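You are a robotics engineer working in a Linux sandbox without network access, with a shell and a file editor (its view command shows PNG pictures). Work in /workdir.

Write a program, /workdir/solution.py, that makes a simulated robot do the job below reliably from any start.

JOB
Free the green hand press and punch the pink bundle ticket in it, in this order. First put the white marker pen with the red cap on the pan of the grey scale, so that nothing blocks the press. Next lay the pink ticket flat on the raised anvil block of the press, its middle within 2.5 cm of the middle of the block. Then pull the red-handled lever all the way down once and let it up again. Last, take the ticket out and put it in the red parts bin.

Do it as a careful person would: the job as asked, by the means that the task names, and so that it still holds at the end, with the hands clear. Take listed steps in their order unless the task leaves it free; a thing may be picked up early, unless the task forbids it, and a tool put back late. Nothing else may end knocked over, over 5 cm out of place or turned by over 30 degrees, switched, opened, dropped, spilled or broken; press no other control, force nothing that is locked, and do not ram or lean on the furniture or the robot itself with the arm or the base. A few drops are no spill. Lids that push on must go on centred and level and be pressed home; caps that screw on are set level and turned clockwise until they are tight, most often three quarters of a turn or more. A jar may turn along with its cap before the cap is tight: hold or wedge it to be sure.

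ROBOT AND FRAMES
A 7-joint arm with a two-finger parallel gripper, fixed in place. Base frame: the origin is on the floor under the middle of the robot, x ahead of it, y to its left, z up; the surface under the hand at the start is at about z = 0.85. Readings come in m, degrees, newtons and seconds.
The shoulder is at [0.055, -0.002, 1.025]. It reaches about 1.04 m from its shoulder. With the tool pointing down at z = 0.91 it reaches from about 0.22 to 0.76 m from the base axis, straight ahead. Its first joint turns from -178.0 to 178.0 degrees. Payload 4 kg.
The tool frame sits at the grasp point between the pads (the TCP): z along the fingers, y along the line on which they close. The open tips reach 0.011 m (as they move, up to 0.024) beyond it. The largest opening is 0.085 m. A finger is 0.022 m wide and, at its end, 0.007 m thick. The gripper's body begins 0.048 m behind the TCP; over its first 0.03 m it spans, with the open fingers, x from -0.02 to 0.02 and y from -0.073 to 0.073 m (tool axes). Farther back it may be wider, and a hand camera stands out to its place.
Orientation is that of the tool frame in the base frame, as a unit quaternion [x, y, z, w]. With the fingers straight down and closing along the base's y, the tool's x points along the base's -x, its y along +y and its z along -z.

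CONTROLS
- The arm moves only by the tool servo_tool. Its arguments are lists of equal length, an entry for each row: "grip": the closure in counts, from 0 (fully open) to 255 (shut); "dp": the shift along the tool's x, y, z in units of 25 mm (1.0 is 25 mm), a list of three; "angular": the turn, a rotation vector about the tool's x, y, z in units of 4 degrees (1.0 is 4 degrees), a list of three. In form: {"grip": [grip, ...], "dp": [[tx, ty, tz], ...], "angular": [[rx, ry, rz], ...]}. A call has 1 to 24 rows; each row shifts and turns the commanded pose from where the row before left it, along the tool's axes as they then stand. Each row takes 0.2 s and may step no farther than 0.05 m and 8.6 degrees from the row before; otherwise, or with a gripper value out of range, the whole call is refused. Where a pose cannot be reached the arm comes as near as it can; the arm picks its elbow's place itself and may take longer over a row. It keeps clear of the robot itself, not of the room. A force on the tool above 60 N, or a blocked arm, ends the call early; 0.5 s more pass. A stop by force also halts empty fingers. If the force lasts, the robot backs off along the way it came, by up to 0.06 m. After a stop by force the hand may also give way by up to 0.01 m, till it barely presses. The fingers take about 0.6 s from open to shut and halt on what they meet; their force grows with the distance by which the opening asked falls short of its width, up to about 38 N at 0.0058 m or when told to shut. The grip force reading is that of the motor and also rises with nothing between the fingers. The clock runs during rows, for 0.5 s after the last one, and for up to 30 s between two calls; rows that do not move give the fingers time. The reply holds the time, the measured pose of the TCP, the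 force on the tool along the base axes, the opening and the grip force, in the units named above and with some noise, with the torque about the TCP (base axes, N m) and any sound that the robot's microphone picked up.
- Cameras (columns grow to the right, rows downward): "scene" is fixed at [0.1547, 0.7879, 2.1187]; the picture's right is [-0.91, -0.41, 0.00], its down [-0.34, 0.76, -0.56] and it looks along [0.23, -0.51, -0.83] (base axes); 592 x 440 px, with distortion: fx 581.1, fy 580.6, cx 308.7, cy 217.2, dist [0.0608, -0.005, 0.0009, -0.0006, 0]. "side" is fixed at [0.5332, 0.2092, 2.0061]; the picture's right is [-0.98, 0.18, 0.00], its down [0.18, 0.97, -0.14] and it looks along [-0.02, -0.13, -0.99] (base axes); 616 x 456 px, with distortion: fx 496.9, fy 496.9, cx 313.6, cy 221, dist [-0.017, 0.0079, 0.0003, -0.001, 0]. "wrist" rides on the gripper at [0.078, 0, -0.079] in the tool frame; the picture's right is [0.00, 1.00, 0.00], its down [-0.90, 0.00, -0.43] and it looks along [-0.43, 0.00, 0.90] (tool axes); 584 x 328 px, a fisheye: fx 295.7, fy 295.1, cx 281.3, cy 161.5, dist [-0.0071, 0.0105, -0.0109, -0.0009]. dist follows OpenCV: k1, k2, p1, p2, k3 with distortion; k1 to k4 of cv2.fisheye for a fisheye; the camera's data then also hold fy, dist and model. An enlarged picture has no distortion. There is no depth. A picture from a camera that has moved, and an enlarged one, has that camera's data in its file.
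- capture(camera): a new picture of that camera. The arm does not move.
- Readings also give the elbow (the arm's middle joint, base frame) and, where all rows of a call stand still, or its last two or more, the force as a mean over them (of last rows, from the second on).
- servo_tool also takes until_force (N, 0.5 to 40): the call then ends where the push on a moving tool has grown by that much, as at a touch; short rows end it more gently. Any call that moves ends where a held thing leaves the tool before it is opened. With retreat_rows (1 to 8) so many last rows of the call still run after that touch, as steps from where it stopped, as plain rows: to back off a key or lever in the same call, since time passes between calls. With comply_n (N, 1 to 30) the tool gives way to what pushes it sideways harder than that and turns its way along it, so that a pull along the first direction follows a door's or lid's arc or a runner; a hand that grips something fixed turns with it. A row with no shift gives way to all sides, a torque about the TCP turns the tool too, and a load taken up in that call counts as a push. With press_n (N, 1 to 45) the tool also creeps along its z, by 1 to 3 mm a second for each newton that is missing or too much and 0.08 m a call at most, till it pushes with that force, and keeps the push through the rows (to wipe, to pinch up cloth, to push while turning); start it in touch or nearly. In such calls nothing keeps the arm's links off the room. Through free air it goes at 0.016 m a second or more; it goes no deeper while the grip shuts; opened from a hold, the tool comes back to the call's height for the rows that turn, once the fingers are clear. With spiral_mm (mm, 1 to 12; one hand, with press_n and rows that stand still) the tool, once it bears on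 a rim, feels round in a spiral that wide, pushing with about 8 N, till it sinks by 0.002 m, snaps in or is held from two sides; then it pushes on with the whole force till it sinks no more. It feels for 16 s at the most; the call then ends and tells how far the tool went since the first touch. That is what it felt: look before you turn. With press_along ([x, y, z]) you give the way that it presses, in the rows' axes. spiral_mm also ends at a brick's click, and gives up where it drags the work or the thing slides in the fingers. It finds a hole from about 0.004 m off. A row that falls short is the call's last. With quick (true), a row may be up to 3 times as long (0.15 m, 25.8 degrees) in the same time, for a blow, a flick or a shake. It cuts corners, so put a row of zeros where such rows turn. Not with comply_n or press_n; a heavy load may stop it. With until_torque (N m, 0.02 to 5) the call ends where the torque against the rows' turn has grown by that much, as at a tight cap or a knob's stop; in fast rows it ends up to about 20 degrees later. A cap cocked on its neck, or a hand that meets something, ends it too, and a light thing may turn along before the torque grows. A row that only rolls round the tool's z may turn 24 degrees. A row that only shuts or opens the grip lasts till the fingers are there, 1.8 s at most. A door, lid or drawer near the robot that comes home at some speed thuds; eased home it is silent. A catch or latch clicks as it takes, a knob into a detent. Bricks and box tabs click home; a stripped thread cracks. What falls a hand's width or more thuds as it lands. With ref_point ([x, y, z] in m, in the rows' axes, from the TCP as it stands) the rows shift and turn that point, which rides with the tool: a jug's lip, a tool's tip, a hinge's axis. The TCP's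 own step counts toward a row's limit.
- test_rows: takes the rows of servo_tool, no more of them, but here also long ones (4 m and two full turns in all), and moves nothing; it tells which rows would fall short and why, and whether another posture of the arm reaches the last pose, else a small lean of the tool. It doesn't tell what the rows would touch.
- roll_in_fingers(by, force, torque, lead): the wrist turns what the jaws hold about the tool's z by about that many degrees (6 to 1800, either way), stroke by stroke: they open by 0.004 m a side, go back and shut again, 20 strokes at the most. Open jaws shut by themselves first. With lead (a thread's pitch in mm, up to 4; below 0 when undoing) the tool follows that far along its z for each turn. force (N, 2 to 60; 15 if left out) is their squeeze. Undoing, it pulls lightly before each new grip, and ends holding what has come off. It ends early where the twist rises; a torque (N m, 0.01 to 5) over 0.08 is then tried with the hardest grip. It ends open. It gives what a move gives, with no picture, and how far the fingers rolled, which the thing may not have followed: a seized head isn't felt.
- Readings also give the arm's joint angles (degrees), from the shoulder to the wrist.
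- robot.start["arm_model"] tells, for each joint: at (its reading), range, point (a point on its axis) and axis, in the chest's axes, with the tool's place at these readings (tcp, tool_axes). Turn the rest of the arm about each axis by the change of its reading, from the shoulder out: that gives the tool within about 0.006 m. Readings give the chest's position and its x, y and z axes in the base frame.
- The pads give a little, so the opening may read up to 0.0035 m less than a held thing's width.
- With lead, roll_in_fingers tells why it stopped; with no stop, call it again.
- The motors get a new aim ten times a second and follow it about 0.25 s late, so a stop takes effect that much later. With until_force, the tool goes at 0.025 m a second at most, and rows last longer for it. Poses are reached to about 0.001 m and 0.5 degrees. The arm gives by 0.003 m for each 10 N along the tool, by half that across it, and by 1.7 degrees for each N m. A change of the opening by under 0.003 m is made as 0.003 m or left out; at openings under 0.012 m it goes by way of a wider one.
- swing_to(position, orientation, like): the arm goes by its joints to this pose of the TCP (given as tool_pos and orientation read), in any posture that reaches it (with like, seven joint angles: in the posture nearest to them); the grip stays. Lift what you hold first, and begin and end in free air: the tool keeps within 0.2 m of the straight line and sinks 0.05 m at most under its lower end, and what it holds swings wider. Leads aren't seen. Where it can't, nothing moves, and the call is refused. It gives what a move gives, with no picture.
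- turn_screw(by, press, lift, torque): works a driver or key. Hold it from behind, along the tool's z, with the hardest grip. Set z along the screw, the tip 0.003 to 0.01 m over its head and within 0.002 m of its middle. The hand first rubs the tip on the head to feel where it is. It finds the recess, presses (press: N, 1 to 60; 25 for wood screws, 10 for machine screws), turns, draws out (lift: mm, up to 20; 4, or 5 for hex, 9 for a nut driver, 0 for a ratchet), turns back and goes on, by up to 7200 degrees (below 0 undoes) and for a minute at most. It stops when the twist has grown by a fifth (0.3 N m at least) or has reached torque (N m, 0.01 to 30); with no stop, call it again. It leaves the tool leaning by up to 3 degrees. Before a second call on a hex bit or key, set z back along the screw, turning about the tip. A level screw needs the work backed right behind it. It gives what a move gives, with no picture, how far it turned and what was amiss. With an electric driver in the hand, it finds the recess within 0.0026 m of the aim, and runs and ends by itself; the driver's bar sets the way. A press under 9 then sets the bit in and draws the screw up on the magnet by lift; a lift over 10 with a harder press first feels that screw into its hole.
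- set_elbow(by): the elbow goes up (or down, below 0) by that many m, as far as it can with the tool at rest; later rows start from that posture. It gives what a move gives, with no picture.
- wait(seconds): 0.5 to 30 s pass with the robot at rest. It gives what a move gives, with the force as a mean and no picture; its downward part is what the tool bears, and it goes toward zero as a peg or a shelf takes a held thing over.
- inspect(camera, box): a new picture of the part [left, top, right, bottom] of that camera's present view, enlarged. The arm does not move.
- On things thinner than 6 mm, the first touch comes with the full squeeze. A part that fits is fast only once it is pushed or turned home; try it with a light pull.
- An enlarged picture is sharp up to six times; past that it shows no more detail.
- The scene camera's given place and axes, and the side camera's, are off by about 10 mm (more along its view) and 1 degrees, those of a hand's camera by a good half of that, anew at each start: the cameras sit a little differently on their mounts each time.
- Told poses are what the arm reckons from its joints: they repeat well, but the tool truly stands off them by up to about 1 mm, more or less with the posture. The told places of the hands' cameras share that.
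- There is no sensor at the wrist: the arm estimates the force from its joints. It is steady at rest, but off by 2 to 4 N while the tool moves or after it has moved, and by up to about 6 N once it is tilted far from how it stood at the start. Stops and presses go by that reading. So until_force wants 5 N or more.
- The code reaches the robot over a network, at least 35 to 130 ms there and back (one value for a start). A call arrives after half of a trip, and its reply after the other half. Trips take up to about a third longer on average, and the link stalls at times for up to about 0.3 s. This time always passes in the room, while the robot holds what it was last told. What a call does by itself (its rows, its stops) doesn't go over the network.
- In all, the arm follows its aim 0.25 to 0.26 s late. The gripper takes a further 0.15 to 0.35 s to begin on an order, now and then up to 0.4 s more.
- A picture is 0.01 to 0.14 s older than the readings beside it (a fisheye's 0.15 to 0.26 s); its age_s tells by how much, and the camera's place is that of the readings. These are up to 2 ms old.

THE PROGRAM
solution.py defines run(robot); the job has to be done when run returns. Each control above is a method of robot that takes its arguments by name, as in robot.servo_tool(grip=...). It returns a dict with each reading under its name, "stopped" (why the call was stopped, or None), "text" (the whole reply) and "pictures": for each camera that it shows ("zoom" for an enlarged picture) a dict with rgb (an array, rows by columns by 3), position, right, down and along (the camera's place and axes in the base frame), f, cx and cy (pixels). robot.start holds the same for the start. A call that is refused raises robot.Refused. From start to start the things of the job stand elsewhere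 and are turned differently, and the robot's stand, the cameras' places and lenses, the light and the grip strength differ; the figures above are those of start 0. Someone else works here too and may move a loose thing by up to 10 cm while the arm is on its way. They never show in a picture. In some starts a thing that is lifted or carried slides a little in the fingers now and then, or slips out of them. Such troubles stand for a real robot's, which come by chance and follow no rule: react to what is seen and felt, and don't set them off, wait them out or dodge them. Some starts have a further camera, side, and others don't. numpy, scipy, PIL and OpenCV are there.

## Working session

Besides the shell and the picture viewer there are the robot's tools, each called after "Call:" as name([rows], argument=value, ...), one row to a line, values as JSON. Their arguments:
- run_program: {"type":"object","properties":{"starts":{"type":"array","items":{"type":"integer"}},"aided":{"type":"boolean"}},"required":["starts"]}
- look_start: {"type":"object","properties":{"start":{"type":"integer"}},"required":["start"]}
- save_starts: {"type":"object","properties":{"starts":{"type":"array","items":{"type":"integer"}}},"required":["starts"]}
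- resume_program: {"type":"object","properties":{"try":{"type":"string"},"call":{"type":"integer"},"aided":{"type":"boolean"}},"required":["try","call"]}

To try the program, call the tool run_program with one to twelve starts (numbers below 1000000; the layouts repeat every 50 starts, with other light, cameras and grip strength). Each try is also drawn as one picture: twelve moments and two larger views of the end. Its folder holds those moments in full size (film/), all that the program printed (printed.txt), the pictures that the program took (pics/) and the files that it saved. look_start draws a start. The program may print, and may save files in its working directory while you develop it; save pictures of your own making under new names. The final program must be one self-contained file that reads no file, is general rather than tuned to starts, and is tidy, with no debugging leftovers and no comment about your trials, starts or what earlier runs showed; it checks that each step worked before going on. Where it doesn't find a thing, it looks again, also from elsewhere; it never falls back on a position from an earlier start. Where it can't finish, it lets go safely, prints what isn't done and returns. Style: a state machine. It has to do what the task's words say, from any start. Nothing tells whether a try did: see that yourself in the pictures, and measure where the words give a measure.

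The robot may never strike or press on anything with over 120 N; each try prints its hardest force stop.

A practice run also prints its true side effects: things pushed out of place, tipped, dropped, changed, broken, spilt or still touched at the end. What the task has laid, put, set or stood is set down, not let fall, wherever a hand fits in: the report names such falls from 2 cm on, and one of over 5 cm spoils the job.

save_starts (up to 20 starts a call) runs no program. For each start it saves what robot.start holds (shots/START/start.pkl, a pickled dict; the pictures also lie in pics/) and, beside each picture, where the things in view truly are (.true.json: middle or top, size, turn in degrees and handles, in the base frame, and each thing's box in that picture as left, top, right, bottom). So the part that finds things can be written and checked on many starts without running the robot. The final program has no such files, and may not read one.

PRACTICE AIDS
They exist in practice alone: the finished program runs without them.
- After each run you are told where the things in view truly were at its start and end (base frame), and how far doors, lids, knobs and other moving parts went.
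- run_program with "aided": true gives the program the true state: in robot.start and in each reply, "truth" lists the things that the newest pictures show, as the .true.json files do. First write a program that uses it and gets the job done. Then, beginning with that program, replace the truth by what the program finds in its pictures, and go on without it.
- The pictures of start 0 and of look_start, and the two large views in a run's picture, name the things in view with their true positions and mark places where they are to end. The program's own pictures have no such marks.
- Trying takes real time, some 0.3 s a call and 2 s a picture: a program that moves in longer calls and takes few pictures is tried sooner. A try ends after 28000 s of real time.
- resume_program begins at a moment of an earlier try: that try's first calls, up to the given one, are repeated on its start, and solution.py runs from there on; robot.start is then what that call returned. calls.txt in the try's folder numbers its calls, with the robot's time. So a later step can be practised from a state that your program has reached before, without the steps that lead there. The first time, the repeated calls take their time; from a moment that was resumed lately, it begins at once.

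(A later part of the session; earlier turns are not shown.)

```bash
cd /workdir && cat src/30_sight*
```

```text
# ---------------------------------------------------------------- pictures

def ramp(value, no, yes):
    """Runs from -1 at `no` to 1 at `yes`."""
    return np.clip(2 * (value - no) / (yes - no) - 1, -1, 1)


def all_of(*scores):
    return np.minimum.reduce(scores)


class Picture:
    """A picture as colour scores (1 for yes, -1 for no, NaN where hidden), with its camera."""

    def __init__(self, data, camera, casts, hiding_balls=()):
        """`casts` gathers the camera's colour cast, as the bench's wood shows it in each picture."""
        self.camera = camera
        self.fisheye = data.get("model") == "fisheye"
        self.focal = np.array([data["f"], data.get("fy", data["f"])])
        self.centre = np.array([data["cx"], data["cy"]])
        self.distortion = np.array(data.get("dist", np.zeros(5)))
        rgb = cv2.GaussianBlur(np.float32(data["rgb"]), (0, 0), 0.7)
        logs = np.log(rgb + 8)
        blue = logs[..., 2] - logs[..., 1]
        warm = logs[..., 0] - logs[..., 1] + 0.42 * blue  # on wood, alike in shade and glare
        lit = (np.abs(warm - 0.1) < 0.15) & (rgb[..., 0] > 60)
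        yellowest = np.percentile(blue[lit], 3) if lit.mean() > 0.2 else 0
        if yellowest < -0.2:
            sample = warm[lit & (blue < yellowest + 0.08)]
            casts.append((np.median(sample) - 0.085, 0.8 * (yellowest + 0.38)))
        cast = np.float32(np.median(casts or [(0, 0)], axis=0))
        burnt = rgb[..., 0] > 248
        burnt_wood = np.clip(-10 * blue, 0, 1)
        warm, blue = warm - cast[0], blue - cast[1]
        wood = all_of(ramp(np.abs(warm - 0.085), 0.11, 0.03), ramp(blue, 0.06, -0.04))
        pink = all_of(ramp(warm, 0.0, 0.08), ramp(blue - 0.2 * np.minimum(warm, 0.3), -0.07, 0.07))
        self.scores = {
            "green": all_of(ramp(warm, 0.02, -0.18), ramp(blue, 0.14, 0.02)),
            "grey": all_of(ramp(np.abs(warm + 0.02), 0.1, 0.02), ramp(blue, -0.2, -0.05)),
            "red": all_of(ramp(warm, 0.15, 0.55), ramp(blue, 0.14, 0.04)),
            "pink": np.maximum(pink, 0.6 * ramp(rgb[..., ::2].min(axis=2), 225, 250) - 0.4),
            "wood": np.where(burnt & (warm < 0.085), burnt_wood, wood)}
        hidden = np.uint8(rgb.max(axis=2) < 5)
        for *centre, radius in hiding_balls:
            size = self.focal[0] * (radius + 0.004) / np.linalg.norm(centre - camera[:3, 3])
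            pixel = self.project(np.array(centre))
            if np.abs(pixel).max() < 2000:
                cv2.circle(hidden, np.round(pixel).astype(int).tolist(), int(1.1 * size), 1, -1)
        for score in self.scores.values():
            score[hidden > 0] = np.nan

    def project(self, points, camera=None):
        x, y, z = np.moveaxis(carry(inv(self.camera if camera is None else camera), points), -1, 0)
        k = self.distortion
        if self.fisheye:
            radius = np.hypot(x, y) + 1e-9
            angle = np.arctan2(radius, z)
            bend = np.polyval([*k[::-1], 1], np.minimum(angle, 1.3) ** 2)
            plane = np.stack([x, y], -1) * (angle * bend / radius)[..., None]
        else:
            x, y = x / np.maximum(z, 1e-3), y / np.maximum(z, 1e-3)
            square = np.minimum(x * x + y * y, 1)
            bend = np.polyval([k[4], k[1], k[0], 1], square) + 2 * (k[2] * y + k[3] * x)
            plane = np.stack([x * bend + k[3] * square, y * bend + k[2] * square], -1)
        return plane * self.focal + self.centre

    def sample(self, colour, pixels):
        """The colour's score at a two-dimensional array of pixels."""
        return cv2.remap(self.scores[colour], np.float32(np.clip(pixels, -9, 9999)), None,
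                         cv2.INTER_LINEAR, borderValue=np.nan)


# ---------------------------------------------------------------- finding things by their shapes

def corners(block, rounding=0.0):
    """Corner points of a block whose upright edges may be rounded."""
    low, high = np.array(block)
    arc = np.radians(np.linspace(0, 90, 5 if rounding else 1))
    inset = rounding * (1 - np.column_stack([np.cos(arc), np.sin(arc)]))
    ring = np.vstack([(low + high)[:2] / 2 + sign * ((high - low)[:2] / 2 - inset)
                      for sign in product((-1, 1), (-1, 1))])
    return np.array([(*point, z) for point in ring for z in (low[2], high[2])])


def pebble(block, radius):
    """Points at the corners of a block all of whose edges are rounded."""
    low, high = np.array(block)
    ball = unit([d for d in product((-1, 0, 1), repeat=3) if any(d)])
    return (corners((low + radius, high - radius))[:, None] + radius * ball).reshape(-1, 3)


def rod(block, radius):
    """Points round the two ends of a cylinder that is as long in x as the block."""
    return np.array([(x, radius * np.cos(a), radius * np.sin(a))
                     for x, *_ in block for a in np.radians(range(0, 360, 20))])


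def patch(block, margin=0.0):
    """Points spread over a block's top or, with a margin, over a band that wide round it."""
    (x0, y0, _), (x1, y1, z) = block
    x, y = np.meshgrid(np.arange(x0 - margin + 0.001, x1 + margin, 0.002),
                       np.arange(y0 - margin + 0.001, y1 + margin, 0.002))
    keep = ((x0 < x) & (x < x1) & (y0 < y) & (y < y1)) != (margin > 0)
    return np.column_stack([x[keep], y[keep], np.full(keep.sum(), z)])


# How far x, y, z and the turns about them may be off a first guess.
LEVEL = 0.03, 0.03, 0, 0, 0, 10
ANY_WAY = 0.03, 0.03, 0.02, 15, 15, 10
MOUNT_PLAY = 0.004, 0.004, 0.008, 0.45, 0.45, 0.45

# The shares are those of the outline that can show, and of that part which lies on an edge.
Fit = namedtuple("Fit", "pose shown matched correction")


class Shape:
    """How a thing looks: the convex parts that have its colour, and coloured level patches.

    A patch is (colour, weight, points); a weight under zero means that the colour is absent.
    The patches look alike after a turn by `period`. The thing is sought in each of its `rests`:
    these are poses over a spot on the bench, each with the least score that its patches need.
    """

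    def __init__(self, name, colour, parts, patches, cell, least_match, period=360,
                 rests=((np.eye(4), 0.3),), freedom=LEVEL):
        self.name, self.colour, self.parts, self.patches = name, colour, parts, patches
        self.cell, self.least_match, self.period = cell, least_match, period
        self.rests, self.freedom = rests, freedom

    def find(self, pictures, around, radius):
        """The fit of the thing within `radius` of a point, or None if it is not there."""
        fits = []
        for rest, least_score in self.rests:
            spot, score = self.search(pictures, around, radius, rest)
            if score > least_score:
                guesses = [spot @ turn(Z, yaw) @ rest for yaw in range(0, 360, self.period)]
                fits += [self.fit(pictures, guess, self.freedom, 4 * self.cell) for guess in guesses]
            if any(fit.matched > 0.9 and self.convinces(fit) for fit in fits):
                break
        return max(filter(self.convinces, fits), key=lambda fit: fit.matched, default=None)

    def lying(self, pictures, pose, tilt, height):
        """The pose fitted anew as level, if it is within that tilt and height of a level rest."""
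        for rest, _ in self.rests:
            guess = level(*pose[:2, 3], yaw_of(pose)) @ rest
            if tilt_of(rest) < 1 and tilt_of(pose) < tilt and gap(guess, pose)[0] < height:
                return self.fit(pictures, guess, LEVEL).pose
        return None

    def convinces(self, fit):
        return fit.shown > 0.3 and fit.matched > self.least_match

    def search(self, pictures, around, radius, rest):
        """The level pose on the bench near a point that suits the patches best, and its score."""
        pad = int(max(np.hypot(*points.T[:2]).max() for *_, points in self.patches) / self.cell) + 2
        reach = int(radius / self.cell) + pad
        cells = np.moveaxis(np.indices((2 * reach + 1,) * 2) - reach, 0, -1)
        grid = (*around[:2], BENCH_Z) + self.cell * np.dstack([cells, 0 * cells[..., 0]])
        layers = []
        for colour, _, points in self.patches:
            height = carry(rest, points)[:, 2].mean()
            seen = [p.sample(colour, p.project(grid + height * Z)) for p in pictures]
            layers.append(np.nansum(seen, axis=0) / len(pictures))
        within = np.hypot(*cells.T) <= reach - pad
        edges = (np.arange(-pad, pad + 2) - 0.5) * self.cell
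        pose, score = None, -np.inf
        for yaw in np.arange(0, self.period, 7.5):
            total = 0
            for layer, (_, weight, points) in zip(layers, self.patches):
                turned = carry(turn(Z, yaw) @ rest, points)
                kernel = np.histogram2d(*turned.T[:2], [edges, edges])[0]
                total += cv2.filter2D(layer, -1, kernel * weight / len(points))
            total = np.where(within, total, -np.inf)
            if total.max() > score:
                place = grid[np.unravel_index(total.argmax(), total.shape)]
                pose, score = shift(place) @ turn(Z, yaw), total.max()
        return pose, score

    def outline(self, pose, eye):
        """Points of the silhouette as seen from above, and its direction at each of them."""
        def flatten(points):
            rays = carry(pose, points) - eye
            return rays[:, :2] / np.maximum(-rays[:, 2:], 0.01)

        hulls = [ConvexHull(flatten(part)) for part in self.parts]
        points, directions = [], []
        for part, hull in zip(self.parts, hulls):
            ring = part[hull.vertices]
            for a, b in zip(ring, np.roll(ring, -1, axis=0)):
                count = max(1, round(np.linalg.norm(b - a) / self.cell))
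                points.append(a + np.outer(np.arange(count) + 0.5, b - a) / count)
                directions.append(np.tile(unit(b - a), (count, 1)))
        points, directions = np.vstack(points), np.vstack(directions)
        flat = np.column_stack([flatten(points), np.ones(len(points))])
        outer = np.all([(flat @ hull.equations.T).max(axis=1) > -1e-6 for hull in hulls], axis=0)
        return points[outer], directions[outer]

    def edges(self, picture, camera, pose, reach):
        """Pairs points of the outline with colour edges up to `reach` metres beside them.

        Gives the points, the outline's normals, where the edges are, and how many of how many
        points can show.
        """
        points, directions = self.outline(pose, camera[:3, 3])
        pixels = picture.project(carry(pose, points), camera)
        tangents = picture.project(carry(pose, points + 1e-4 * directions), camera) - pixels
        normals = unit(tangents[:, ::-1] * (-1, 1))
        span = max(3.0, reach * picture.focal[0] / np.linalg.norm(pose[:3, 3] - camera[:3, 3]))
        steps = np.arange(-span - 2, span + 2.1, 0.25)
        profiles = picture.sample(self.colour, pixels[:, None] + steps[:, None] * normals[:, None])
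        drops = -10 * ndimage.gaussian_filter1d(profiles, 4, axis=1, order=1, truncate=2.5)
        shown = np.isfinite(drops[:, len(steps) // 2])
        drops = np.nan_to_num(drops)
        best = np.argmax(drops * (1 - 0.3 * (steps / span) ** 2), axis=1)
        found = shown & (drops[np.arange(len(best)), best] > 0.5) & (np.abs(steps[best]) < span)
        targets = pixels + steps[best, None] * normals
        return points[found], normals[found], targets[found], shown.sum(), len(points)

    def fit(self, pictures, guess, freedom, reach=0.015, camera_freedom=np.zeros(6)):
        """Moves the guess till its outline lies on the pictures' edges.

        With a camera freedom the pictures' cameras are corrected too, all alike. Blur makes a
        coloured area look a little larger or smaller; that swell is fitted as well.
        """
        spread = np.array([*freedom, *camera_freedom, 1.0])
        free = spread > 0

        def unpack(scaled):
            values = np.zeros(len(spread))
            values[free] = scaled * spread[free]
            moved = shift(values[:3]) @ guess @ turn(values[3:6], 1)
            return moved, shift(values[6:9]) @ turn(values[9:12], 1), values[12]

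        def misses(scaled, pairings):
            pose, correction, swell = unpack(scaled)
            return np.concatenate([
                np.sum((picture.project(carry(pose, points), picture.camera @ correction)
                        - targets) * normals, axis=1) + swell
                for picture, (points, normals, targets, *_) in zip(pictures, pairings)])

        scaled = np.zeros(free.sum())
        for share, tolerance in ((1, 3), (0.6, 2), (0.3, 1), (0.15, 0.7), (0.15, 0.7)):
            pose, correction, _ = unpack(scaled)
            pairings = [self.edges(p, p.camera @ correction, pose, share * reach) for p in pictures]
            for _ in range(3):
                now = misses(scaled, pairings)
                slopes = np.column_stack([(misses(scaled + 1e-3 * step, pairings) - now) / 1e-3
                                          for step in np.eye(len(scaled))])
                weighted = slopes.T / (tolerance ** 2 + now ** 2) / 4
                scaled -= np.linalg.solve(weighted @ slopes + np.eye(len(scaled)),
                                          weighted @ now + scaled)
        pose, correction, _ = unpack(scaled)
        shown, total = np.sum([pairing[3:] for pairing in pairings], axis=0)
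        matched = np.sum(np.abs(misses(scaled, pairings)) < 1.5)
        return Fit(pose, shown / total, matched / max(shown, 1), correction)


def bin_walls():
    """The bin's side walls, back wall and low front wall."""
    (x, y), z, t = BIN_HALF, BIN_HEIGHT, BIN_FLOOR
    return [((-x, -y, 0), (x, t - y, z)), ((-x, y - t, 0), (x, y, z)),
            ((-x, -y, 0), (t - x, y, z)), ((x - t, -y, 0), (x, y, BIN_FRONT))]


ON_BENCH, ON_ANVIL = (shift((z + TICKET_THICKNESS / 2) * Z) for z in (0, ANVIL_TOP))
LEANING = [shift(half * np.sin(np.radians(tilt)) * Z) @ turn(axis, tilt)
           for half, axis in zip(TICKET_HALF, (Y, X)) for tilt in (30, 55)]
WEDGED = shift((ANVIL_TOP + 0.017) * Z) @ turn(Y, -13)
PRESS = Shape(
    "press", "green", [pebble(block, 0.004) for block in (PRESS_BASE, PRESS_ANVIL, *PRESS_CHEEKS)],
    [("green", 1, patch(PRESS_BASE)), ("green", -0.5, patch(PRESS_BASE, 0.015))],
    cell=0.005, least_match=0.45, period=180)
SCALE = Shape(
    "scale", "grey", [corners(SCALE_TOP, 0.0135)],
    [("grey", 0.6, patch(SCALE_TOP)), ("grey", -0.6, patch(SCALE_TOP, 0.015)),
     ("green", 0.3, patch(SCALE_DISPLAY))],
    cell=0.006, least_match=0.6)
BIN = Shape(
    "bin", "red", [corners(block) for block in (BIN_BOTTOM, *bin_walls())],
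    [("red", 0.4, patch(BIN_BOTTOM)), ("red", 0.8, patch(BIN_BLOCK)),
     ("red", -0.2, patch(BIN_BLOCK, 0.02))],
    cell=0.008, least_match=0.6, period=180)
TICKET = Shape(
    "ticket", "pink", [corners(TICKET_BLOCK)],
    [("pink", 1, patch(TICKET_BLOCK)), ("pink", -0.5, patch(TICKET_BLOCK, 0.012))],
    cell=0.004, least_match=0.5, period=180, freedom=ANY_WAY,
    rests=[(ON_BENCH, 0.4), (ON_ANVIL, 0.4), *((rest, 0.75) for rest in LEANING)])
PEN = Shape(
    "pen", "red", [rod(PEN_CAP, 0.009), rod(PEN_PLUG, 0.008)],
    [("red", 0.4, patch(PEN_CAP)), ("grey", 0.4, patch(PEN_BODY)), ("red", 0.3, patch(PEN_PLUG)),
     ("red", -0.2, patch(PEN_CAP, 0.008)), ("red", -0.2, patch(PEN_PLUG, 0.008))],
    cell=0.003, least_match=0.4, freedom=(0.02, 0.02, 0.02, 0, 15, 10),
    rests=[(shift((PAN_MIDDLE[2] + PEN_RADIUS) * Z), 0.3), (shift(PEN_RADIUS * Z), 0.3),
           (WEDGED, 0.3)])


class Eyes:
    """Takes pictures, and keeps what is known of the cameras."""

    def __init__(self, robot, arm):
        self.robot, self.arm = robot, arm
        pictures = robot.start["pictures"]
        self.fixed = sorted(set(pictures) - {"wrist"})
        self.mount = inv(arm.pose) @ self.camera_of(pictures["wrist"])
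        self.correction = np.eye(4)
        self.casts = {name: [] for name in pictures}

    @staticmethod
    def camera_of(data):
        return frame(data["position"], data["along"], data["right"])

    def take(self, name="wrist"):
        data = self.robot.capture(camera=name)["pictures"][name]
        camera, balls = self.camera_of(data), self.arm.balls()
        if name != "wrist":
            return Picture(data, camera, self.casts[name])
        balls = np.delete(balls, np.s_[len(finger_balls(0)):len(hand_balls(0))], axis=0)
        return Picture(data, camera @ self.correction, self.casts[name],
                       np.column_stack([carry(self.arm.pose, balls[:, :3]), balls[:, 3]]))

    def calibrate(self, pictures, press):
        """Fits the press and the way the hand's camera sits to pictures from several sides."""
        fit = PRESS.fit(pictures, press, LEVEL, 0.015, MOUNT_PLAY)
        if not PRESS.convinces(fit):
            raise Trouble("the pictures of the press do not agree")
        self.correction = self.correction @ fit.correction
        for picture in pictures:
            picture.camera = picture.camera @ fit.correction
        return fit.pose


# ---------------------------------------------------------------- the bench top

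class Bench:
    """Map of the bench in the press frame: its edges, and where it is bare."""

    CELL, LOW, HIGH = 0.002, np.array([-0.5, -0.9]), np.array([0.4, 0.35])

    def __init__(self, press, pictures):
        xs, ys = (np.arange(a, b, self.CELL) for a, b in zip(self.LOW, self.HIGH))
        self.cells = np.dstack(np.meshgrid(xs, ys, 0.0, indexing="ij"))
        self.points = carry(press, self.cells)
        self.bare = np.zeros(self.cells.shape[:2])
        wood = np.nansum([self._note(picture) for picture in pictures], axis=0)
        leftward = wood[(-0.28 < xs) & (xs < -0.07)].sum(axis=0) * (ys > 0)
        forward = wood[:, (-0.25 < ys) & (ys < 0.05)].sum(axis=1) * (xs < -0.1)
        self.left = ys[np.cumsum(leftward).argmax()] + self.CELL / 2
        self.front = xs[np.cumsum(forward).argmin()] + self.CELL / 2
        if not (0.06 < self.left < 0.3 and -0.48 < self.front < -0.2):
            raise Trouble("the bench's edges do not show")
        self.free = None
        self.update()

    def _note(self, picture):
        """Lets a picture vote on the cells that it shows from well above; newer votes count more."""
        pixels = picture.project(self.points)
        steep = unit(picture.camera[:3, 3] - self.points)[..., 2] > 0.55
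        ticket = steep & ndimage.binary_dilation(picture.sample("pink", pixels) > 0, iterations=2)
        wood = np.where(steep & ~ticket, picture.sample("wood", pixels), np.nan)
        self.bare = np.where(np.isnan(wood), self.bare + 0.01 * ticket, 0.6 * self.bare + wood)
        return wood

    def update(self, picture=None, ticket=None):
        """Takes in a further picture, and that nothing else stands where the ticket lies."""
        if picture:
            self._note(picture)
        if ticket is not None:
            under = np.abs(carry(inv(ticket), self.points)[..., :2]) < TICKET_HALF + 0.004
            self.bare[under.all(axis=-1)] = 1
        taken = ndimage.binary_opening((self.bare <= 0) & (self.inside(self.cells) > 0.008),
                                       iterations=2)
        taken |= (np.abs(self.cells) < PRESS_BASE[1]).all(axis=-1)
        self.free = self.CELL * (ndimage.distance_transform_edt(~taken)
                                 - ndimage.distance_transform_edt(taken) - 1)

    def distance(self, x, y):
        """Distance from the nearest thing that stands on the bench."""
        cells = np.array([x - self.LOW[0], y - self.LOW[1]])[..., None] / self.CELL
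        return ndimage.map_coordinates(self.free, cells, order=1, mode="nearest")[..., 0]

    def clearance(self, places):
        """Free distance round the ticket's outline at each place (x, y, yaw)."""
        cos, sin = np.cos(np.radians(places[..., 2])), np.sin(np.radians(places[..., 2]))
        outline = [(x, y) for x in (-1, 1) for y in np.linspace(-1, 1, 13)]
        outline += [(x, y) for y in (-1, 0, 1) for x in np.linspace(-0.75, 0.75, 7)]
        least = np.inf
        for x, y in outline * TICKET_HALF:
            least = np.minimum(least, self.distance(places[..., 0] + cos * x - sin * y,
                                                    places[..., 1] + sin * x + cos * y))
        return least

    def inside(self, places):
        """Distance inward from the bench's left or front edge."""
        return np.minimum(self.left - places[..., 1], places[..., 0] - self.front)
```

```bash
cd /workdir && cat src/40_slide*
```

```text
# ---------------------------------------------------------------- sliding the ticket

UPRIGHT_REACH = 0.62


class SlidePlan:
    """Ways to slide the ticket round obstacles; a place is (x, y, yaw) in the press frame."""

    CELL = np.array([0.005, 0.005, 7.5])
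    MOVES = [(x, y, 0) for x in (-1, 0, 1) for y in (-1, 0, 1) if x or y] + [(0, 0, -1), (0, 0, 1)]

    def __init__(self, bench, start, goal, shoulder):
        self.bench, self.goal = bench, np.array(goal)
        low = np.minimum(start, goal)[:2] - 0.16
        high = np.maximum(start, goal)[:2] + 0.16
        below = np.ceil((self.goal[:2] - low) / self.CELL[:2]).astype(int)
        self.origin = self.goal - self.CELL * (*below, 0)
        self.shape = (*np.ceil((high - self.origin[:2]) / self.CELL[:2]).astype(int), 24)
        places = self.origin + self.CELL * np.moveaxis(np.indices(self.shape), 0, -1)
        free = bench.clearance(places)
        toll = 1 + (0.015 / (np.maximum(free, 0) + 0.003)) ** 2 + 4e4 * np.maximum(-free, 0)
        toll += 300 * (bench.inside(places) < 0.012)
        toll[[0, -1]] = toll[:, [0, -1]] = np.inf
        far = np.linalg.norm(places[..., :2] - shoulder[:2], axis=-1) > UPRIGHT_REACH + 0.03
        self.tolls = {move: toll * (3 + 60 * far if move[2] else np.hypot(*move[:2]))
                      for move in self.MOVES}
        self.cost = np.full(self.shape, np.inf)
        self.cost[below[0], below[1], 0] = 0
        while True:
            before = self.cost.copy()
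            for move in self.MOVES:
                onward = np.roll(self.cost, np.negative(move), (0, 1, 2))
                np.minimum(self.cost, onward + self.tolls[move], out=self.cost)
            if np.array_equal(before, self.cost):
                break

    def covers(self, place):
        cell = (place - self.origin)[:2] / self.CELL[:2]
        return np.all((cell > 8) & (cell < np.array(self.shape[:2]) - 9))

    def path(self, place):
        """Places from this one to the goal."""
        cell = np.round((place - self.origin) / self.CELL).astype(int)
        places = [place]
        while self.cost[tuple(cell % self.shape)] > 0:
            cell = cell + min(self.MOVES, key=lambda move: self.tolls[move][tuple(cell % self.shape)]
                              + self.cost[tuple((cell + move) % self.shape)])
            places.append(self.origin + self.CELL * cell)
        if len(places) == 1:
            places.append(self.origin + self.CELL * cell)
        return np.array(places)

    def next_stop(self, place):
        """The farthest place on the path that one straight, slipping drag can safely aim for."""
        path = self.path(place)
        narrowest = np.minimum.accumulate(self.bench.clearance(path))
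        shares = np.linspace(0.1, 1, 10)
        for index in range(len(path) - 1, 2, -1):
            change = path[index] - place
            distance, angle = np.hypot(*change[:2]), abs(change[2])
            if angle > 24 or distance > (0.05 if angle > 4 else 0.13):
                continue
            free = self.bench.clearance(place + shares[:, None] * change)
            stray = shares * (0.15 * distance + 0.0004 * angle)
            if free.min() > min(narrowest[index], 0.015) - 0.002 and np.all(free > stray - 0.002):
                return path[index]
        return path[min(2, len(path) - 1)]
```

```bash
cd /workdir && cat src/50_job*
```

```text
# ---------------------------------------------------------------- the job

class State(Enum):
    FIND_PRESS = auto()
    SURVEY = auto()
    FIND_PEN = auto()
    PICK_PEN = auto()
    PLACE_PEN = auto()
    FIND_TICKET = auto()
    FREE_TICKET = auto()
    SLIDE_TICKET = auto()
    PINCH_TICKET = auto()
    LAY_TICKET = auto()
    PULL_LEVER = auto()
    BIN_TICKET = auto()
    RECOVER = auto()
    GIVE_UP = auto()
    DONE = auto()


ROBOT_POLE = (-0.075, 0.145, 0.7), (-0.025, 0.195, 2.2)
LOW_CLUTTER, TALL_CLUTTER, SURVEYED = 0.06, 0.21, 0.47
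SWEEP = (-0.17, -0.05), (-0.15, -0.35), (0.1, -0.45), (0.12, -0.18), (-0.1, -0.65)
OVERHANG = 0.044
PINCH_DEPTH, PINCH_TILT, PINCH_OPENING = 0.036, 15, 0.05
LAY_PLACE = -0.027, 0.012
VISITS = 12

PEN_BALLS = np.array([(x, 0, 0, PEN_RADIUS) for x in np.linspace(-0.06, 0.06, 9)])
TICKET_BALLS = np.array([(*TICKET_HALF * (x, y), 0, 0.001)
                         for x in (-1, 0, 1) for y in np.linspace(-1, 1, 5)])


class Job:
    """The state machine: each state has a method of its name that returns the next state."""

    def __init__(self, robot):
        self.arm = Arm(robot)
        self.eyes = Eyes(robot, self.arm)
        self.press = self.bench = self.scale = self.bin = self.pen = self.ticket = None
        self.held = self.in_hand = self.doubted = None
        self.way_out = []
        self.pen_placed = self.punched = self.binned = False

    def run(self):
        state, visits = State.FIND_PRESS, Counter()
        while state is not State.DONE:
            visits[state] += 1
            if visits[state] > VISITS:
                state = State.GIVE_UP
            try:
                state = getattr(self, state.name.lower())()
            except (Trouble, self.arm.robot.Refused) as trouble:
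                print(f"{state.name}: {trouble}")
                state = State.DONE if state is State.GIVE_UP else State.RECOVER
        for done, step in ((self.pen_placed, "the pen is not on the scale's pan"),
                           (self.punched, "the ticket is not punched"),
                           (self.binned, "the ticket is not in the bin")):
            if not done:
                print("Not done:", step)

    # ------------------------------------------------------------ getting about

    def room(self, clutter=LOW_CLUTTER, lever=True, into_bin=False):
        """What to keep off. The bench far from the press is taken to hold tall things."""
        front, left, back, stout = inv(self.press)[0, 3] + 0.2, 1.0, 0.26, 0.045
        if self.bench:
            front, left, stout = self.bench.front, self.bench.left, 0.014
        blocks = [PRESS_BASE, PRESS_ANVIL, *PRESS_CHEEKS, ((front, -2, -1), (2, left, 0)),
                  ((front, -2, -1), (2, -0.05, clutter))]
        if not into_bin:
            blocks.append(((front, -2, 0), (2, -SURVEYED, TALL_CLUTTER)))
        placed = [(np.eye(4), ROBOT_POLE)]
        if lever:
            placed.append((self.press @ lever_pose(0),
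                           ((0, -stout, -stout), (LEVER_LENGTH + stout - 0.014, stout, stout))))
        if self.bin is not None:
            back = max(back, carry(inv(self.press) @ self.bin, corners(BIN_BLOCK))[:, 0].max())
            placed += [(self.bin, block) for block in (round_bin() if into_bin else [BIN_BLOCK])]
        blocks.append(((back, -2, 0), (2, 2, 2)))
        return Room(placed + [(self.press, block) for block in blocks])

    def place_of(self, pose):
        local = inv(self.press) @ pose
        return np.array([local[0, 3], local[1, 3], wrap(yaw_of(local))])

    def pose_at(self, place, height=0.0):
        return self.press @ level(*place, height)

    def begin(self, routines, room, balls, preferences=0.0, enough=0.02):
        """Picks one of the hand paths and travels to where it begins; gives its index."""
        index, joints = self.arm.choose(routines, room, balls, np.array(preferences), enough)
        first = routines[index][0]
        way = np.array(subdivide([self.arm.pose, first], 0.02, 7))
        free = room.hand_clearance(way, self.arm.balls())
        if (len(way) < 10 and np.abs(joints - self.arm.joints).max() < 25
                and free.min() > min(0.03, *free[[0, -1]]) - 0.002):
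            self.arm.move(first)
        else:
            self.arm.travel(joints, self.room())
        return index

    def back_out(self):
        """Leaves a tight place the way that was noted on going in."""
        while self.way_out:
            self.arm.move(self.way_out.pop(0), step=0.02, slack=0.02)

    # ------------------------------------------------------------ looking

    def look_at(self, target, distance, leans, sides, headings, elsewhere=False):
        """Brings the hand's camera over a point and takes a picture.

        The camera stands toward one of `sides`, and the fingers lie toward one of `headings`
        from it; both are bearings in the press frame. The first of the leans is liked best.
        """
        poses, preferences = [], []
        now = self.arm.pose @ self.eyes.mount
        for lean, side, heading in product(leans, sides, headings):
            along = (self.press @ turn(Z, side) @ turn(Y, lean))[:3, :3] @ -Z
            down = (self.press @ turn(Z, heading))[:3, 0]
            camera = frame(target - distance * along, along, np.cross(down, along))
            way, spin = gap(camera, now)
            if (lean or side == sides[0]) and (way > 0.07 or not elsewhere):
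                poses.append([camera @ inv(self.eyes.mount)])
                preferences.append(-abs(lean - leans[0]) / 60 - spin / 300)
        self.begin(poses, self.room(), self.arm.balls(), preferences, enough=0.05)
        return self.eyes.take()

    def view(self, shape, target, elsewhere):
        """A picture of a thing from where nothing stands in the way."""
        x, y, _ = carry(inv(self.press), target)
        if np.hypot(x, y) < 0.12:
            return self.look_at(target, 0.27, (30, 40, 20), (180, 150, 210), (0, -30, 30), elsewhere)
        distance = 0.42 if shape is BIN or self.in_bin(target) else 0.33
        return self.look_at(target, distance, (0, 15, 30), range(0, 360, 60), range(0, 360, 45),
                            elsewhere)

    def hints(self, shape, last):
        """Places to look at: where the thing was, where a fixed camera sees it, the whole bench."""
        if last is not None:
            yield last[:3, 3]
        for place in SWEEP:
            for name in self.eyes.fixed:
                fit = shape.find([self.eyes.take(name)], carry(self.press, (-0.05, -0.3, 0)), 0.55)
                if fit:
                    yield fit.pose[:3, 3]
                    break
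            yield carry(self.press, (*place, 0))

    def locate(self, shape, last):
        """Measures a thing with the hand's camera; gives its pose and the picture."""
        elsewhere = False
        for target in self.hints(shape, last):
            for _ in range(3):
                try:
                    picture = self.view(shape, target, elsewhere)
                except Unreachable:
                    break
                fit = shape.find([picture], target, 0.3)
                elsewhere = fit is None or gap(fit.pose, shift(target))[0] < 0.07
                if fit is None:
                    break
                if elsewhere and fit.shown > 0.55:
                    return fit.pose, picture
                target = fit.pose[:3, 3]
        raise Trouble(f"the {shape.name} is nowhere to be seen")

    def confirm(self, shape, pose, leeway=0.015):
        """Looks from where the hand is: the thing's pose, or None if it seems to have been moved.

        A pose that was doubted, and then measured alike again, stands.
        """
        fit = shape.fit([self.eyes.take()], pose, LEVEL, 0.012)
        if shape.convinces(fit) and gap(fit.pose, pose)[0] < leeway:
            return fit.pose
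        doubted, self.doubted = self.doubted, pose
        return pose if doubted is not None and gap(doubted, pose)[0] < 0.008 else None

    def in_bin(self, point):
        return self.bin is not None and np.all(np.abs(carry(inv(self.bin), point)) < BIN_BLOCK[1])

    def on_pan(self, pen):
        return np.abs(carry(inv(self.scale), pen[:3, 3]) - PAN_MIDDLE)[:2].max() < PAN_HALF - 0.03

    # ------------------------------------------------------------ holding

    def close_on(self, shape, in_hand, balls, widths, rows=2):
        """Shuts the fingers and makes sure that they hold something of the expected width."""
        self.arm.grip(0.0, rows)
        if not widths[0] < self.arm.width < widths[1]:
            raise Trouble(f"the fingers did not get the {shape.name}")
        self.held, self.in_hand = shape, in_hand
        self.arm.load = np.column_stack([carry(in_hand, balls[:, :3]), balls[:, 3]])

    def check_hold(self):
        if self.arm.load is None or self.arm.width < 0.0008:
            self.arm.load = None
            raise Trouble(f"the {self.held.name} is no longer in the fingers")

    def let_go(self, opening, rows):
        self.held = self.arm.load = None
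        self.arm.opening = max(self.arm.width - 0.003, 0)
        self.arm.grip(opening, rows)

    # ------------------------------------------------------------ states: the lie of the land

    def find_press(self):
        """Seeks the press with each camera, lifting and turning the arm between tries."""
        self.arm.grip(FULL_OPENING)
        aloft = shift(0.15 * Z) @ self.arm.pose
        for bearing in (None, 0, 35, -35, -70):
            if bearing is not None:
                self.arm.follow([turn(Z, bearing) @ aloft])
            for name in (*self.eyes.fixed, "wrist"):
                picture = self.eyes.take(name)
                fit = PRESS.find([picture], (0.25, 0), 0.85)
                if fit:
                    faces_robot = inv(fit.pose)[0, 3] < 0
                    self.press = fit.pose if faces_robot else fit.pose @ turn(Z, 180)
                    fit = BIN.find([picture], self.press[:3, 3], 0.75)
                    self.bin = fit and fit.pose
                    return State.SURVEY
        print("The press is nowhere to be seen.")
        return State.GIVE_UP

    def survey(self):
        """Looks at the press from three sides, then measures the bench and what is on it."""
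        views, leeway = [], np.array([0, -15, 15])
        for target, side, heading in (((-0.07, 0.02), 165, 0), ((-0.03, -0.05), 255, 90),
                                      ((-0.12, -0.11), 210, 170)):
            views.append(self.look_at(carry(self.press, (*target, 0)), 0.35, (25, 35),
                                      side + leeway, heading + leeway))
            if len(views) == 1:
                fit = PRESS.find(views, self.press[:3, 3], 0.1)
                if fit is None:
                    raise Trouble("the hand's camera does not see the press")
                self.press = fit.pose @ turn(Z, 180 * (fit.pose[:3, 0] @ self.press[:3, 0] < 0))
        self.press = self.eyes.calibrate(views, self.press)
        self.bench = Bench(self.press, views)
        pen = PEN.find(views, self.press[:3, 3], 0.15)
        scale = SCALE.find(views[-1:], carry(self.press, (-0.15, -0.3, 0)), 0.3)
        self.scale = scale.pose if scale and scale.shown > 0.6 else self.locate(SCALE, None)[0]
        self.bin, picture = self.locate(BIN, self.bin)
        self.bench.update(picture)
        self.pen = pen and pen.pose
        return State.PICK_PEN if pen else State.FIND_PEN

    # ------------------------------------------------------------ states: the pen

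    def find_pen(self):
        """Checks that the pen lies on the pan; if not, measures it from two sides."""
        self.arm.grip(FULL_OPENING)
        self.pen, picture = self.locate(PEN, self.pen)
        scale = SCALE.find([picture], self.scale[:3, 3], 0.15)
        self.scale = scale.pose if scale and scale.shown > 0.5 else self.scale
        self.pen_placed = self.on_pan(self.pen)
        if self.pen_placed:
            return State.DONE if self.binned else State.FIND_TICKET
        pictures = [picture, self.view(PEN, self.pen[:3, 3], True)]
        fit = PEN.find(pictures, self.pen[:3, 3], 0.05)
        if fit is None:
            raise Trouble("the pictures of the pen do not agree")
        lying = PEN.lying(pictures, fit.pose, 7, 0.009)
        self.pen = fit.pose if lying is None else lying
        return State.PICK_PEN

    def pick_pen(self):
        """Takes the pen by its free end and draws it out, or by its middle where it lies loose."""
        pen, opening = self.pen, 0.045
        wedged = pen[2, 3] > BENCH_Z + ANVIL_TOP
        if wedged and pen[:3, 0] @ self.press[:3, 0] > 0:
            pen = pen @ turn(Z, 180)
        routines, holds, preferences = [], [], []
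        for roll, pitch, flip in product(range(-40, 41, 10), (0, 10, 20, 30), (0, 180)):
            grasp = (shift(0.04 * wedged * X) @ turn(Y, pitch) @ shift((0.015 if wedged else 0.018) * Z)
                     @ turn(X, 180) @ turn(Z, flip))
            tool = pen @ turn(X, roll) @ grasp
            drawn = shift(0.09 * wedged * pen[:3, 0]) @ tool
            routines.append([tool @ shift(-0.08 * Z), tool, drawn, shift(0.07 * Z) @ drawn])
            holds.append(inv(grasp))
            preferences.append(-(abs(roll) / 100 + pitch / 40) * (1 if wedged else 10))
        self.arm.grip(opening)
        index = self.begin(routines, self.room(0), hand_balls(opening), preferences, 0.008)
        hover, tool, drawn, lifted = routines[index]
        if self.confirm(PEN, self.pen, 0.007) is None:
            return State.FIND_PEN
        self.way_out = [hover]
        self.arm.move(tool @ shift(-0.02 * Z), step=0.02)
        self.arm.touch(tool, 8)
        self.close_on(PEN, holds[index], PEN_BALLS, (0.012, 0.022))
        self.way_out = [drawn, lifted]
        self.back_out()
        self.check_hold()
        return State.PLACE_PEN

    def place_pen(self):
        """Lowers the pen, corner to corner, onto the middle of the pan."""
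        rests = [shift(PAN_MIDDLE + PEN_RADIUS * Z) @ turn(Z, yaw) @ inv(self.in_hand)
                 for yaw in (45, 135, 225, 315)]
        routines = [[shift(up * Z) @ self.scale @ rest for up in (0.09, 0.02)] for rest in rests]
        rest = rests[self.begin(routines, self.room(0), self.arm.balls())]
        self.check_hold()
        scale = self.confirm(SCALE, self.scale)
        if scale is None:
            self.scale = self.locate(SCALE, self.scale)[0]
            return State.PLACE_PEN
        self.scale, tool = scale, scale @ rest
        self.way_out = [shift(0.09 * Z) @ tool]
        self.arm.move(shift(0.025 * Z) @ tool, step=0.02)
        if not self.arm.touch(shift(-0.012 * Z) @ tool):
            raise Trouble("the pen did not meet the pan")
        self.check_hold()
        self.let_go(0.036, 5)
        self.pen = tool @ self.in_hand
        self.back_out()
        fit = PEN.find([self.eyes.take()], self.pen[:3, 3], 0.05)
< truncated lines 317-342 >
...:
            self.bench.update(picture, lying if untouched else None)
            return State.SLIDE_TICKET if self.bench.clearance(place) > -0.01 else State.FREE_TICKET
        off_middle = np.linalg.norm(place[:2] - ANVIL_MIDDLE)
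        if off_middle < 0.021 and not self.punched:
            return State.PULL_LEVER
        return State.PINCH_TICKET if off_middle < 0.06 else State.FREE_TICKET

    def free_ticket(self):
        """Draws a ticket that leans or lies on something the shortest way onto bare bench."""
        ticket, place = inv(self.press) @ self.ticket, self.place_of(self.ticket)
        ways = np.array([distance * turn(Z, bearing)[:3, 0] for bearing in range(0, 360, 15)
                         for distance in np.arange(0.03, 0.3, 0.01)])
        costs = (np.linalg.norm(ways, axis=1) - 0.1 * unit(ways) @ ticket[:3, 2] + 0.3 * ways[:, 0]
                 + 10 * np.maximum(0.012 - self.bench.clearance(place + ways), 0)
                 + 10 * np.maximum(0.05 - self.bench.inside(place + ways), 0))
        way = ways[costs.argmin()]
        spots = carry(ticket, [(*(TICKET_HALF - 0.014) * (x, y), TICKET_THICKNESS)
                               for x in (-1, 0, 1) for y in np.linspace(-1, 1, 5)])
        merits = (np.minimum(self.bench.distance(*spots.T[:2]), 0.02) - spots[:, 2]
                  + 0.3 * spots @ unit(way) + 5 * np.minimum(self.bench.inside(spots) - 0.01, 0))
        drag = shift(self.press[:3, :3] @ way)
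        downs, preferences = [], []
        for index, lean, side, flip in product(
                np.argsort(-merits)[:3], (0, 15, 30), range(0, 360, 60), range(0, 360, 90)):
            slant = turn(Z, side) @ turn(Y, lean) @ turn(X, 180) @ turn(Z, flip)
            downs.append(self.press @ shift(spots[index]) @ slant @ shift(-fingertip(0) * Z))
            preferences.append(50 * merits[index] - lean / 30)
        routines = [[shift(0.08 * Z) @ down, shift(0.015 * Z) @ down, shift(0.015 * Z) @ drag @ down]
                    for down in downs]
        self.arm.grip(0.0)
        down = downs[self.begin(routines, self.room(0), hand_balls(0), preferences, 0.012)]
        self.rub(down, drag @ down, 0.0, creep=0.04, step=0.004)
        self.ticket = drag @ self.ticket
        return State.FIND_TICKET

    def slide_ticket(self):
        """Drags the ticket with the fingertips till one end overhangs the bench's left edge."""
        goal = (PRESS_BASE[0][0] - 0.08, self.bench.left + OVERHANG - TICKET_HALF[1], 0.0)
        place, shoulder = self.place_of(self.ticket), carry(inv(self.press), self.arm.shoulder)
        plan = SlidePlan(self.bench, place, goal, shoulder)
        path = plan.path(place)
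        routines = [[self.over(self.pose_at(p, 0.05), flip) for p in (*path[::6], path[-1])]
                    for flip in (180, 0)]
        flip = (180, 0)[self.begin(routines, self.room(0), hand_balls(0.05), (1, 0))]
        for _ in range(30):
            picture = self.eyes.take()
            spot, score = TICKET.search([picture], self.ticket[:3, 3], 0.06, ON_BENCH)
            fit = TICKET.fit([picture], spot @ ON_BENCH, LEVEL)
            seen = self.place_of(fit.pose)
            seen[2] = place[2] + wrap(seen[2] - place[2])
            if score < 0.3 or not TICKET.convinces(fit) or not plan.covers(seen):
                return State.FIND_TICKET
            self.ticket = fit.pose
            if abs(seen[0] - goal[0]) < 0.015 and abs(seen[1] - goal[1]) < 0.004 \
                    and -7 < wrap(seen[2]) < 4:
                return State.PINCH_TICKET
            place = plan.next_stop(seen)
            self.drag(seen, place, flip)
            self.ticket = self.pose_at(place, TICKET_THICKNESS / 2)
        raise Trouble("the ticket does not slide to the edge")

    def over(self, spot, flip, opening=0.0):
        """Tool pose with the fingertips on a level spot; shut fingers lean in to reach far."""
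        outward = (spot[:3, 3] - self.arm.shoulder) * (1, 1, 0)
        lean = np.clip(190 * (np.linalg.norm(outward) - UPRIGHT_REACH), 0, 30) * (opening == 0)
        tool = spot @ turn(X, 180) @ turn(Z, flip)
        tool[:3, :3] = turn(np.cross(unit(outward), Z), lean)[:3, :3] @ tool[:3, :3]
        return tool @ shift(-fingertip(opening) * Z)

    def drag(self, start, stop, flip):
        """One drag: by shut fingers, or by wide open ones if the ticket has to turn.

        The ticket lags behind the fingertips, so they begin behind its middle and go a little
        farther than it should.
        """
        change = (inv(self.pose_at(start)) @ self.pose_at(stop))[:2, 3]
        spin = stop[2] - start[2]
        opening = 0.08 if abs(spin) > 3.5 else 0.0
        slack, most = TICKET_HALF - (0.018, opening / 2 + 0.014), np.array([0.003, 0.003, 8])
        seat = np.clip(-0.25 * change, -slack, slack)
        if not opening and self.bench.inside(stop) < 0.04:
            seat[1] = min(seat[1], -0.015 * np.cos(np.radians(stop[2])))
        lead = np.clip((0.1, 0.1, 0.3) * np.array([*change, spin]), -most, most)
        seat = shift(*seat, TICKET_THICKNESS)
        self.rub(self.over(self.pose_at(start) @ seat, flip, opening),
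                 self.over(self.pose_at(stop) @ level(*lead, 0) @ seat, flip, opening), opening,
                 creep=0.012, step=0.005 if opening else 0.008)
        self.arm.move(self.over(self.pose_at(stop, 0.05), flip), slack=0.02)

    def rub(self, down, end, opening, creep, step):
        """Sets the fingertips down at one pose and presses lightly while they go to another."""
        self.arm.opening = opening
        self.arm.move(shift(0.04 * Z) @ down)
        self.way_out = [shift(0.06 * Z) @ down]
        self.arm.move(shift(creep * Z) @ down, step=0.012)
        tips = carry(down, fingertip(opening) * Z)
        if not self.arm.touch(shift((BENCH_Z - 0.006 - tips[2]) * Z) @ down):
            raise Trouble("the fingertips did not meet the ticket")
        end = shift((self.arm.aim[2, 3] - down[2, 3]) * Z) @ end
        self.arm.follow([end], step=step, degrees=3, settle=3,
                        press_n=8, press_along=(-down[2, :3]).tolist())
        self.arm.aim, self.way_out = self.arm.pose, []
        self.arm.move(shift((0.02 + creep) * Z) @ self.arm.pose, slack=0.02)

    def pinch_ticket(self):
        """Gets one finger under an overhanging end; shutting tips the ticket up about its far edge."""
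        on_anvil = self.ticket[2, 3] > BENCH_Z + ANVIL_TOP / 2
        ticket = self.pose_at(self.place_of(self.ticket), self.ticket[2, 3] - BENCH_Z)
        routines, holds, preferences = [], [], []
        for end, inset in product((1, -1), (0.009, 0.006, 0.003)):
            tcp = PINCH_DEPTH - fingertip(0) - TICKET_HALF[0], end * (TICKET_HALF[1] - inset), 0
            holds.append(inv(frame(tcp, X, -end * Y)))
            tool = tipped(ticket) @ inv(holds[-1])
            near = shift(carry(ticket, (-0.055, 0.005 * end, 0)) - ticket[:3, 3]) @ tool
            hover = shift(carry(ticket, (-0.085, 0.015 * end, 0.08)) - ticket[:3, 3]) @ tool
            routines.append([hover, near, tool])
            preferences.append(end / 2 + 100 * inset)
        self.arm.grip(PINCH_OPENING)
        try:
            index = self.begin(routines, self.room(0), hand_balls(PINCH_OPENING), preferences, 0.005)
        except Unreachable:
            return State.FREE_TICKET
        hover, near, tool = routines[index]
        if self.confirm(TICKET, ticket, 0.01) is None:
            return State.FIND_TICKET
        self.way_out = [hover]
        self.arm.move(near, step=0.02)
        self.way_out = [near, hover]
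        self.arm.move(tool, step=0.008)
        self.close_on(TICKET, holds[index], TICKET_BALLS, (0.0008, 0.005), rows=12)
        way = ([(0, 0, 0.006), (-0.04, 0, 0.01), (-0.14, 0, 0.04)] if on_anvil
               else [(0, 0, 0.025), (0, -0.07, 0.06)])
        self.way_out = [shift(self.press[:3, :3] @ step) @ tool for step in way]
        self.back_out()
        self.check_hold()
        return State.BIN_TICKET if self.punched else State.LAY_TICKET

    def lay_ticket(self):
        """Sets the ticket's far edge on the anvil; opening the fingers lowers the rest of it."""
        end = -np.sign(self.arm.pose[:3, 0] @ self.press[:3, 1])
        ticket = self.pose_at((LAY_PLACE[0], end * LAY_PLACE[1], 0), ANVIL_TOP + TICKET_THICKNESS / 2)

        def hand(*offset):
            return shift(self.press[:3, :3] @ offset) @ tipped(ticket) @ inv(self.in_hand)

        ready = hand(-0.11, 0, 0.02)
        self.begin([[ready, hand(0, 0, 0.008)]], self.room(0), WRIST_BALLS)
        self.way_out = [ready]
        self.arm.move(hand(-0.03, 0, 0.008), step=0.02)
        self.arm.move(hand(0, 0, 0.008), step=0.008)
        self.arm.move(hand(0, 0, 0.001), step=0.003)
        self.check_hold()
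        self.let_go(PINCH_OPENING, 9)
        self.ticket = ticket
        self.way_out = [hand(-0.06, 0.008 * end, 0.001), hand(-0.1, 0.008 * end, 0.08)]
        self.back_out()
        return State.FIND_TICKET

    def pull_lever(self):
        """Takes the handle from the side, follows its arc till it stops, and brings it back up."""
        def hand(pulled, flip):
            grasp = frame((LEVER_GRIP, -0.005, 0), Y, -X) @ turn(Z, flip)
            return self.press @ lever_pose(pulled) @ grasp

        def pulled():
            x, _, z = carry(inv(self.press @ lever_pose(0)), self.arm.pose[:3, 3])
            return np.degrees(np.arctan2(z, x))

        self.arm.grip(0.07)
        routines = [[hand(0, flip) @ shift(-0.09 * Z), *(hand(a, flip) for a in range(0, 56, 11))]
                    for flip in (0, 180)]
        flip = 180 * self.begin(routines, self.room(0, lever=False), hand_balls(0.03))
        self.way_out = [hand(0, flip) @ shift(-0.09 * Z)]
        self.arm.move(hand(0, flip), step=0.02)
        self.arm.grip(0.0)
        if not 0.02 < self.arm.width < 0.034:
            raise Trouble("the fingers did not get the lever's handle")
        asked = LEVER_TRAVEL - 2.5
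        stopped = self.arm.follow([hand(a, flip) for a in np.linspace(2.5, asked, 21)])
        while not stopped and asked < LEVER_TRAVEL + 10:
            before = pulled()
            asked += max(1.0, LEVER_TRAVEL - 1 - before)
            stopped = self.arm.follow([hand(asked, flip)], step=0.002)
            if before > LEVER_TRAVEL - 2 and pulled() - before < 0.4:
                break
        self.punched = pulled() > LEVER_TRAVEL - 3
        self.arm.follow([hand(a, flip) for a in np.linspace(pulled(), 0, 22)])
        self.arm.grip(0.07)
        self.back_out()
        if not self.punched:
            raise Trouble("the lever did not go all the way down")
        return State.FIND_TICKET

    def bin_ticket(self):
        """Stands the ticket on the bin's floor, leaning, and lets it tip over."""
        drops, routines, preferences = [], [], []
        for yaw, lean, pitch, across, along in product(
                (0, 180), (-20, -12, 12, 20), (0, 8, -8), (0.02, 0.035, 0.05), (-0.025, 0, 0.025)):
            rise = BIN_FLOOR + TICKET_HALF[1] * np.sin(np.radians(abs(pitch)))
            edge = turn(Z, yaw) @ shift(along, np.sign(lean) * across, rise)
            middle = edge @ turn(X, 180 + lean) @ turn(Y, pitch) @ shift(-TICKET_HALF[0] * Z)
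            drops.append(middle @ shift(-self.in_hand[:3, 3]))
            hover = self.bin @ drops[-1] @ shift(-0.2 * Z)
            routines.append([hover @ shift(0.04, 0, -0.06) @ turn(Y, 17), hover, self.bin @ drops[-1]])
            preferences.append(abs(lean) / 60 - abs(pitch) / 16 - 8 * abs(along))
        balls = np.vstack([hand_balls(0.028), self.arm.load])
        drop = drops[self.begin(routines, self.room(0, into_bin=True), balls, preferences, 0.015)]
        self.check_hold()
        pose = self.confirm(BIN, self.bin)
        if pose is None:
            self.bin = self.locate(BIN, self.bin)[0]
            return State.BIN_TICKET
        self.bin, tool = pose, pose @ drop
        self.arm.move(tool @ shift(-0.2 * Z))
        self.way_out = [tool @ shift(-0.2 * Z)]
        self.arm.move(tool @ shift(-0.12 * Z), step=0.025)
        if not self.arm.touch(tool @ shift(0.02 * Z)):
            raise Trouble("the ticket did not meet the bin's floor")
        if gap(self.arm.pose, tool)[0] > 0.035:
            raise Trouble("something is in the way into the bin")
        self.let_go(0.028, 6)
        self.ticket = self.bin
        self.back_out()
        return State.FIND_TICKET

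    # ------------------------------------------------------------ states: trouble

    def recover(self):
        """Gets the hand clear, and takes the job up again from what is still in it."""
        if self.arm.load is None:
            if self.held:
                below = level(*(self.arm.pose @ self.in_hand)[:2, 3], 0)
                self.pen, self.ticket = (below, self.ticket) if self.held is PEN else (self.pen, below)
            self.held = None
            self.arm.grip(max(self.arm.width + 0.02, PINCH_OPENING))
        self.back_out()
        if self.bench is None or self.scale is None or self.bin is None:
            return State.FIND_PRESS if self.bench is None else State.SURVEY
        if self.held is PEN:
            return State.PLACE_PEN
        if self.held is TICKET:
            return State.BIN_TICKET if self.punched else State.LAY_TICKET
        return State.FIND_TICKET if self.pen_placed and not self.binned else State.FIND_PEN

    def give_up(self):
        """Sets down what the hand holds on bare bench, and lifts the hand clear."""
        self.back_out()
        if self.arm.load is not None:
            places = np.array(list(product(np.arange(-0.4, 0, 0.02), np.arange(-0.3, 0.1, 0.02), [0])))
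            free = np.minimum(self.bench.clearance(places), self.bench.inside(places) - 0.07)
            grip = inv(self.in_hand) if self.held is PEN else turn(X, 180)
            routines = [[self.pose_at(places[free.argmax()], z) @ turn(Z, yaw) @ grip
                         for z in (0.15, 0.07)] for yaw in range(0, 360, 45)]
            hover = routines[self.begin(routines, self.room(0), self.arm.balls())][0]
            self.arm.touch(shift(-0.16 * Z) @ hover)
            self.let_go(0.04, 6)
            self.arm.move(hover)
        return State.DONE


def tipped(ticket):
    """The ticket's pose once it is tipped up about its far edge."""
    return ticket @ shift(TICKET_HALF[0] * X) @ turn(Y, PINCH_TILT) @ shift(-TICKET_HALF[0] * X)


def round_bin():
    """Blocks for the bin's walls, and for the unknown things that may stand round it."""
    (x, y), blocks = BIN_HALF, []
    for inset, outer, height in ((0.005, 0.03, BIN_HEIGHT), (-0.03, 0.25, TALL_CLUTTER)):
        a, b, c, d = x - inset, y - inset, x + outer, y + outer
        blocks += [((a, -d, 0), (c, d, height)), ((-c, -d, 0), (-a, d, height)),
                   ((-c, b, 0), (c, d, height)), ((-c, -d, 0), (c, -b, height))]
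    return blocks


def run(robot):
    Job(robot).run()
```

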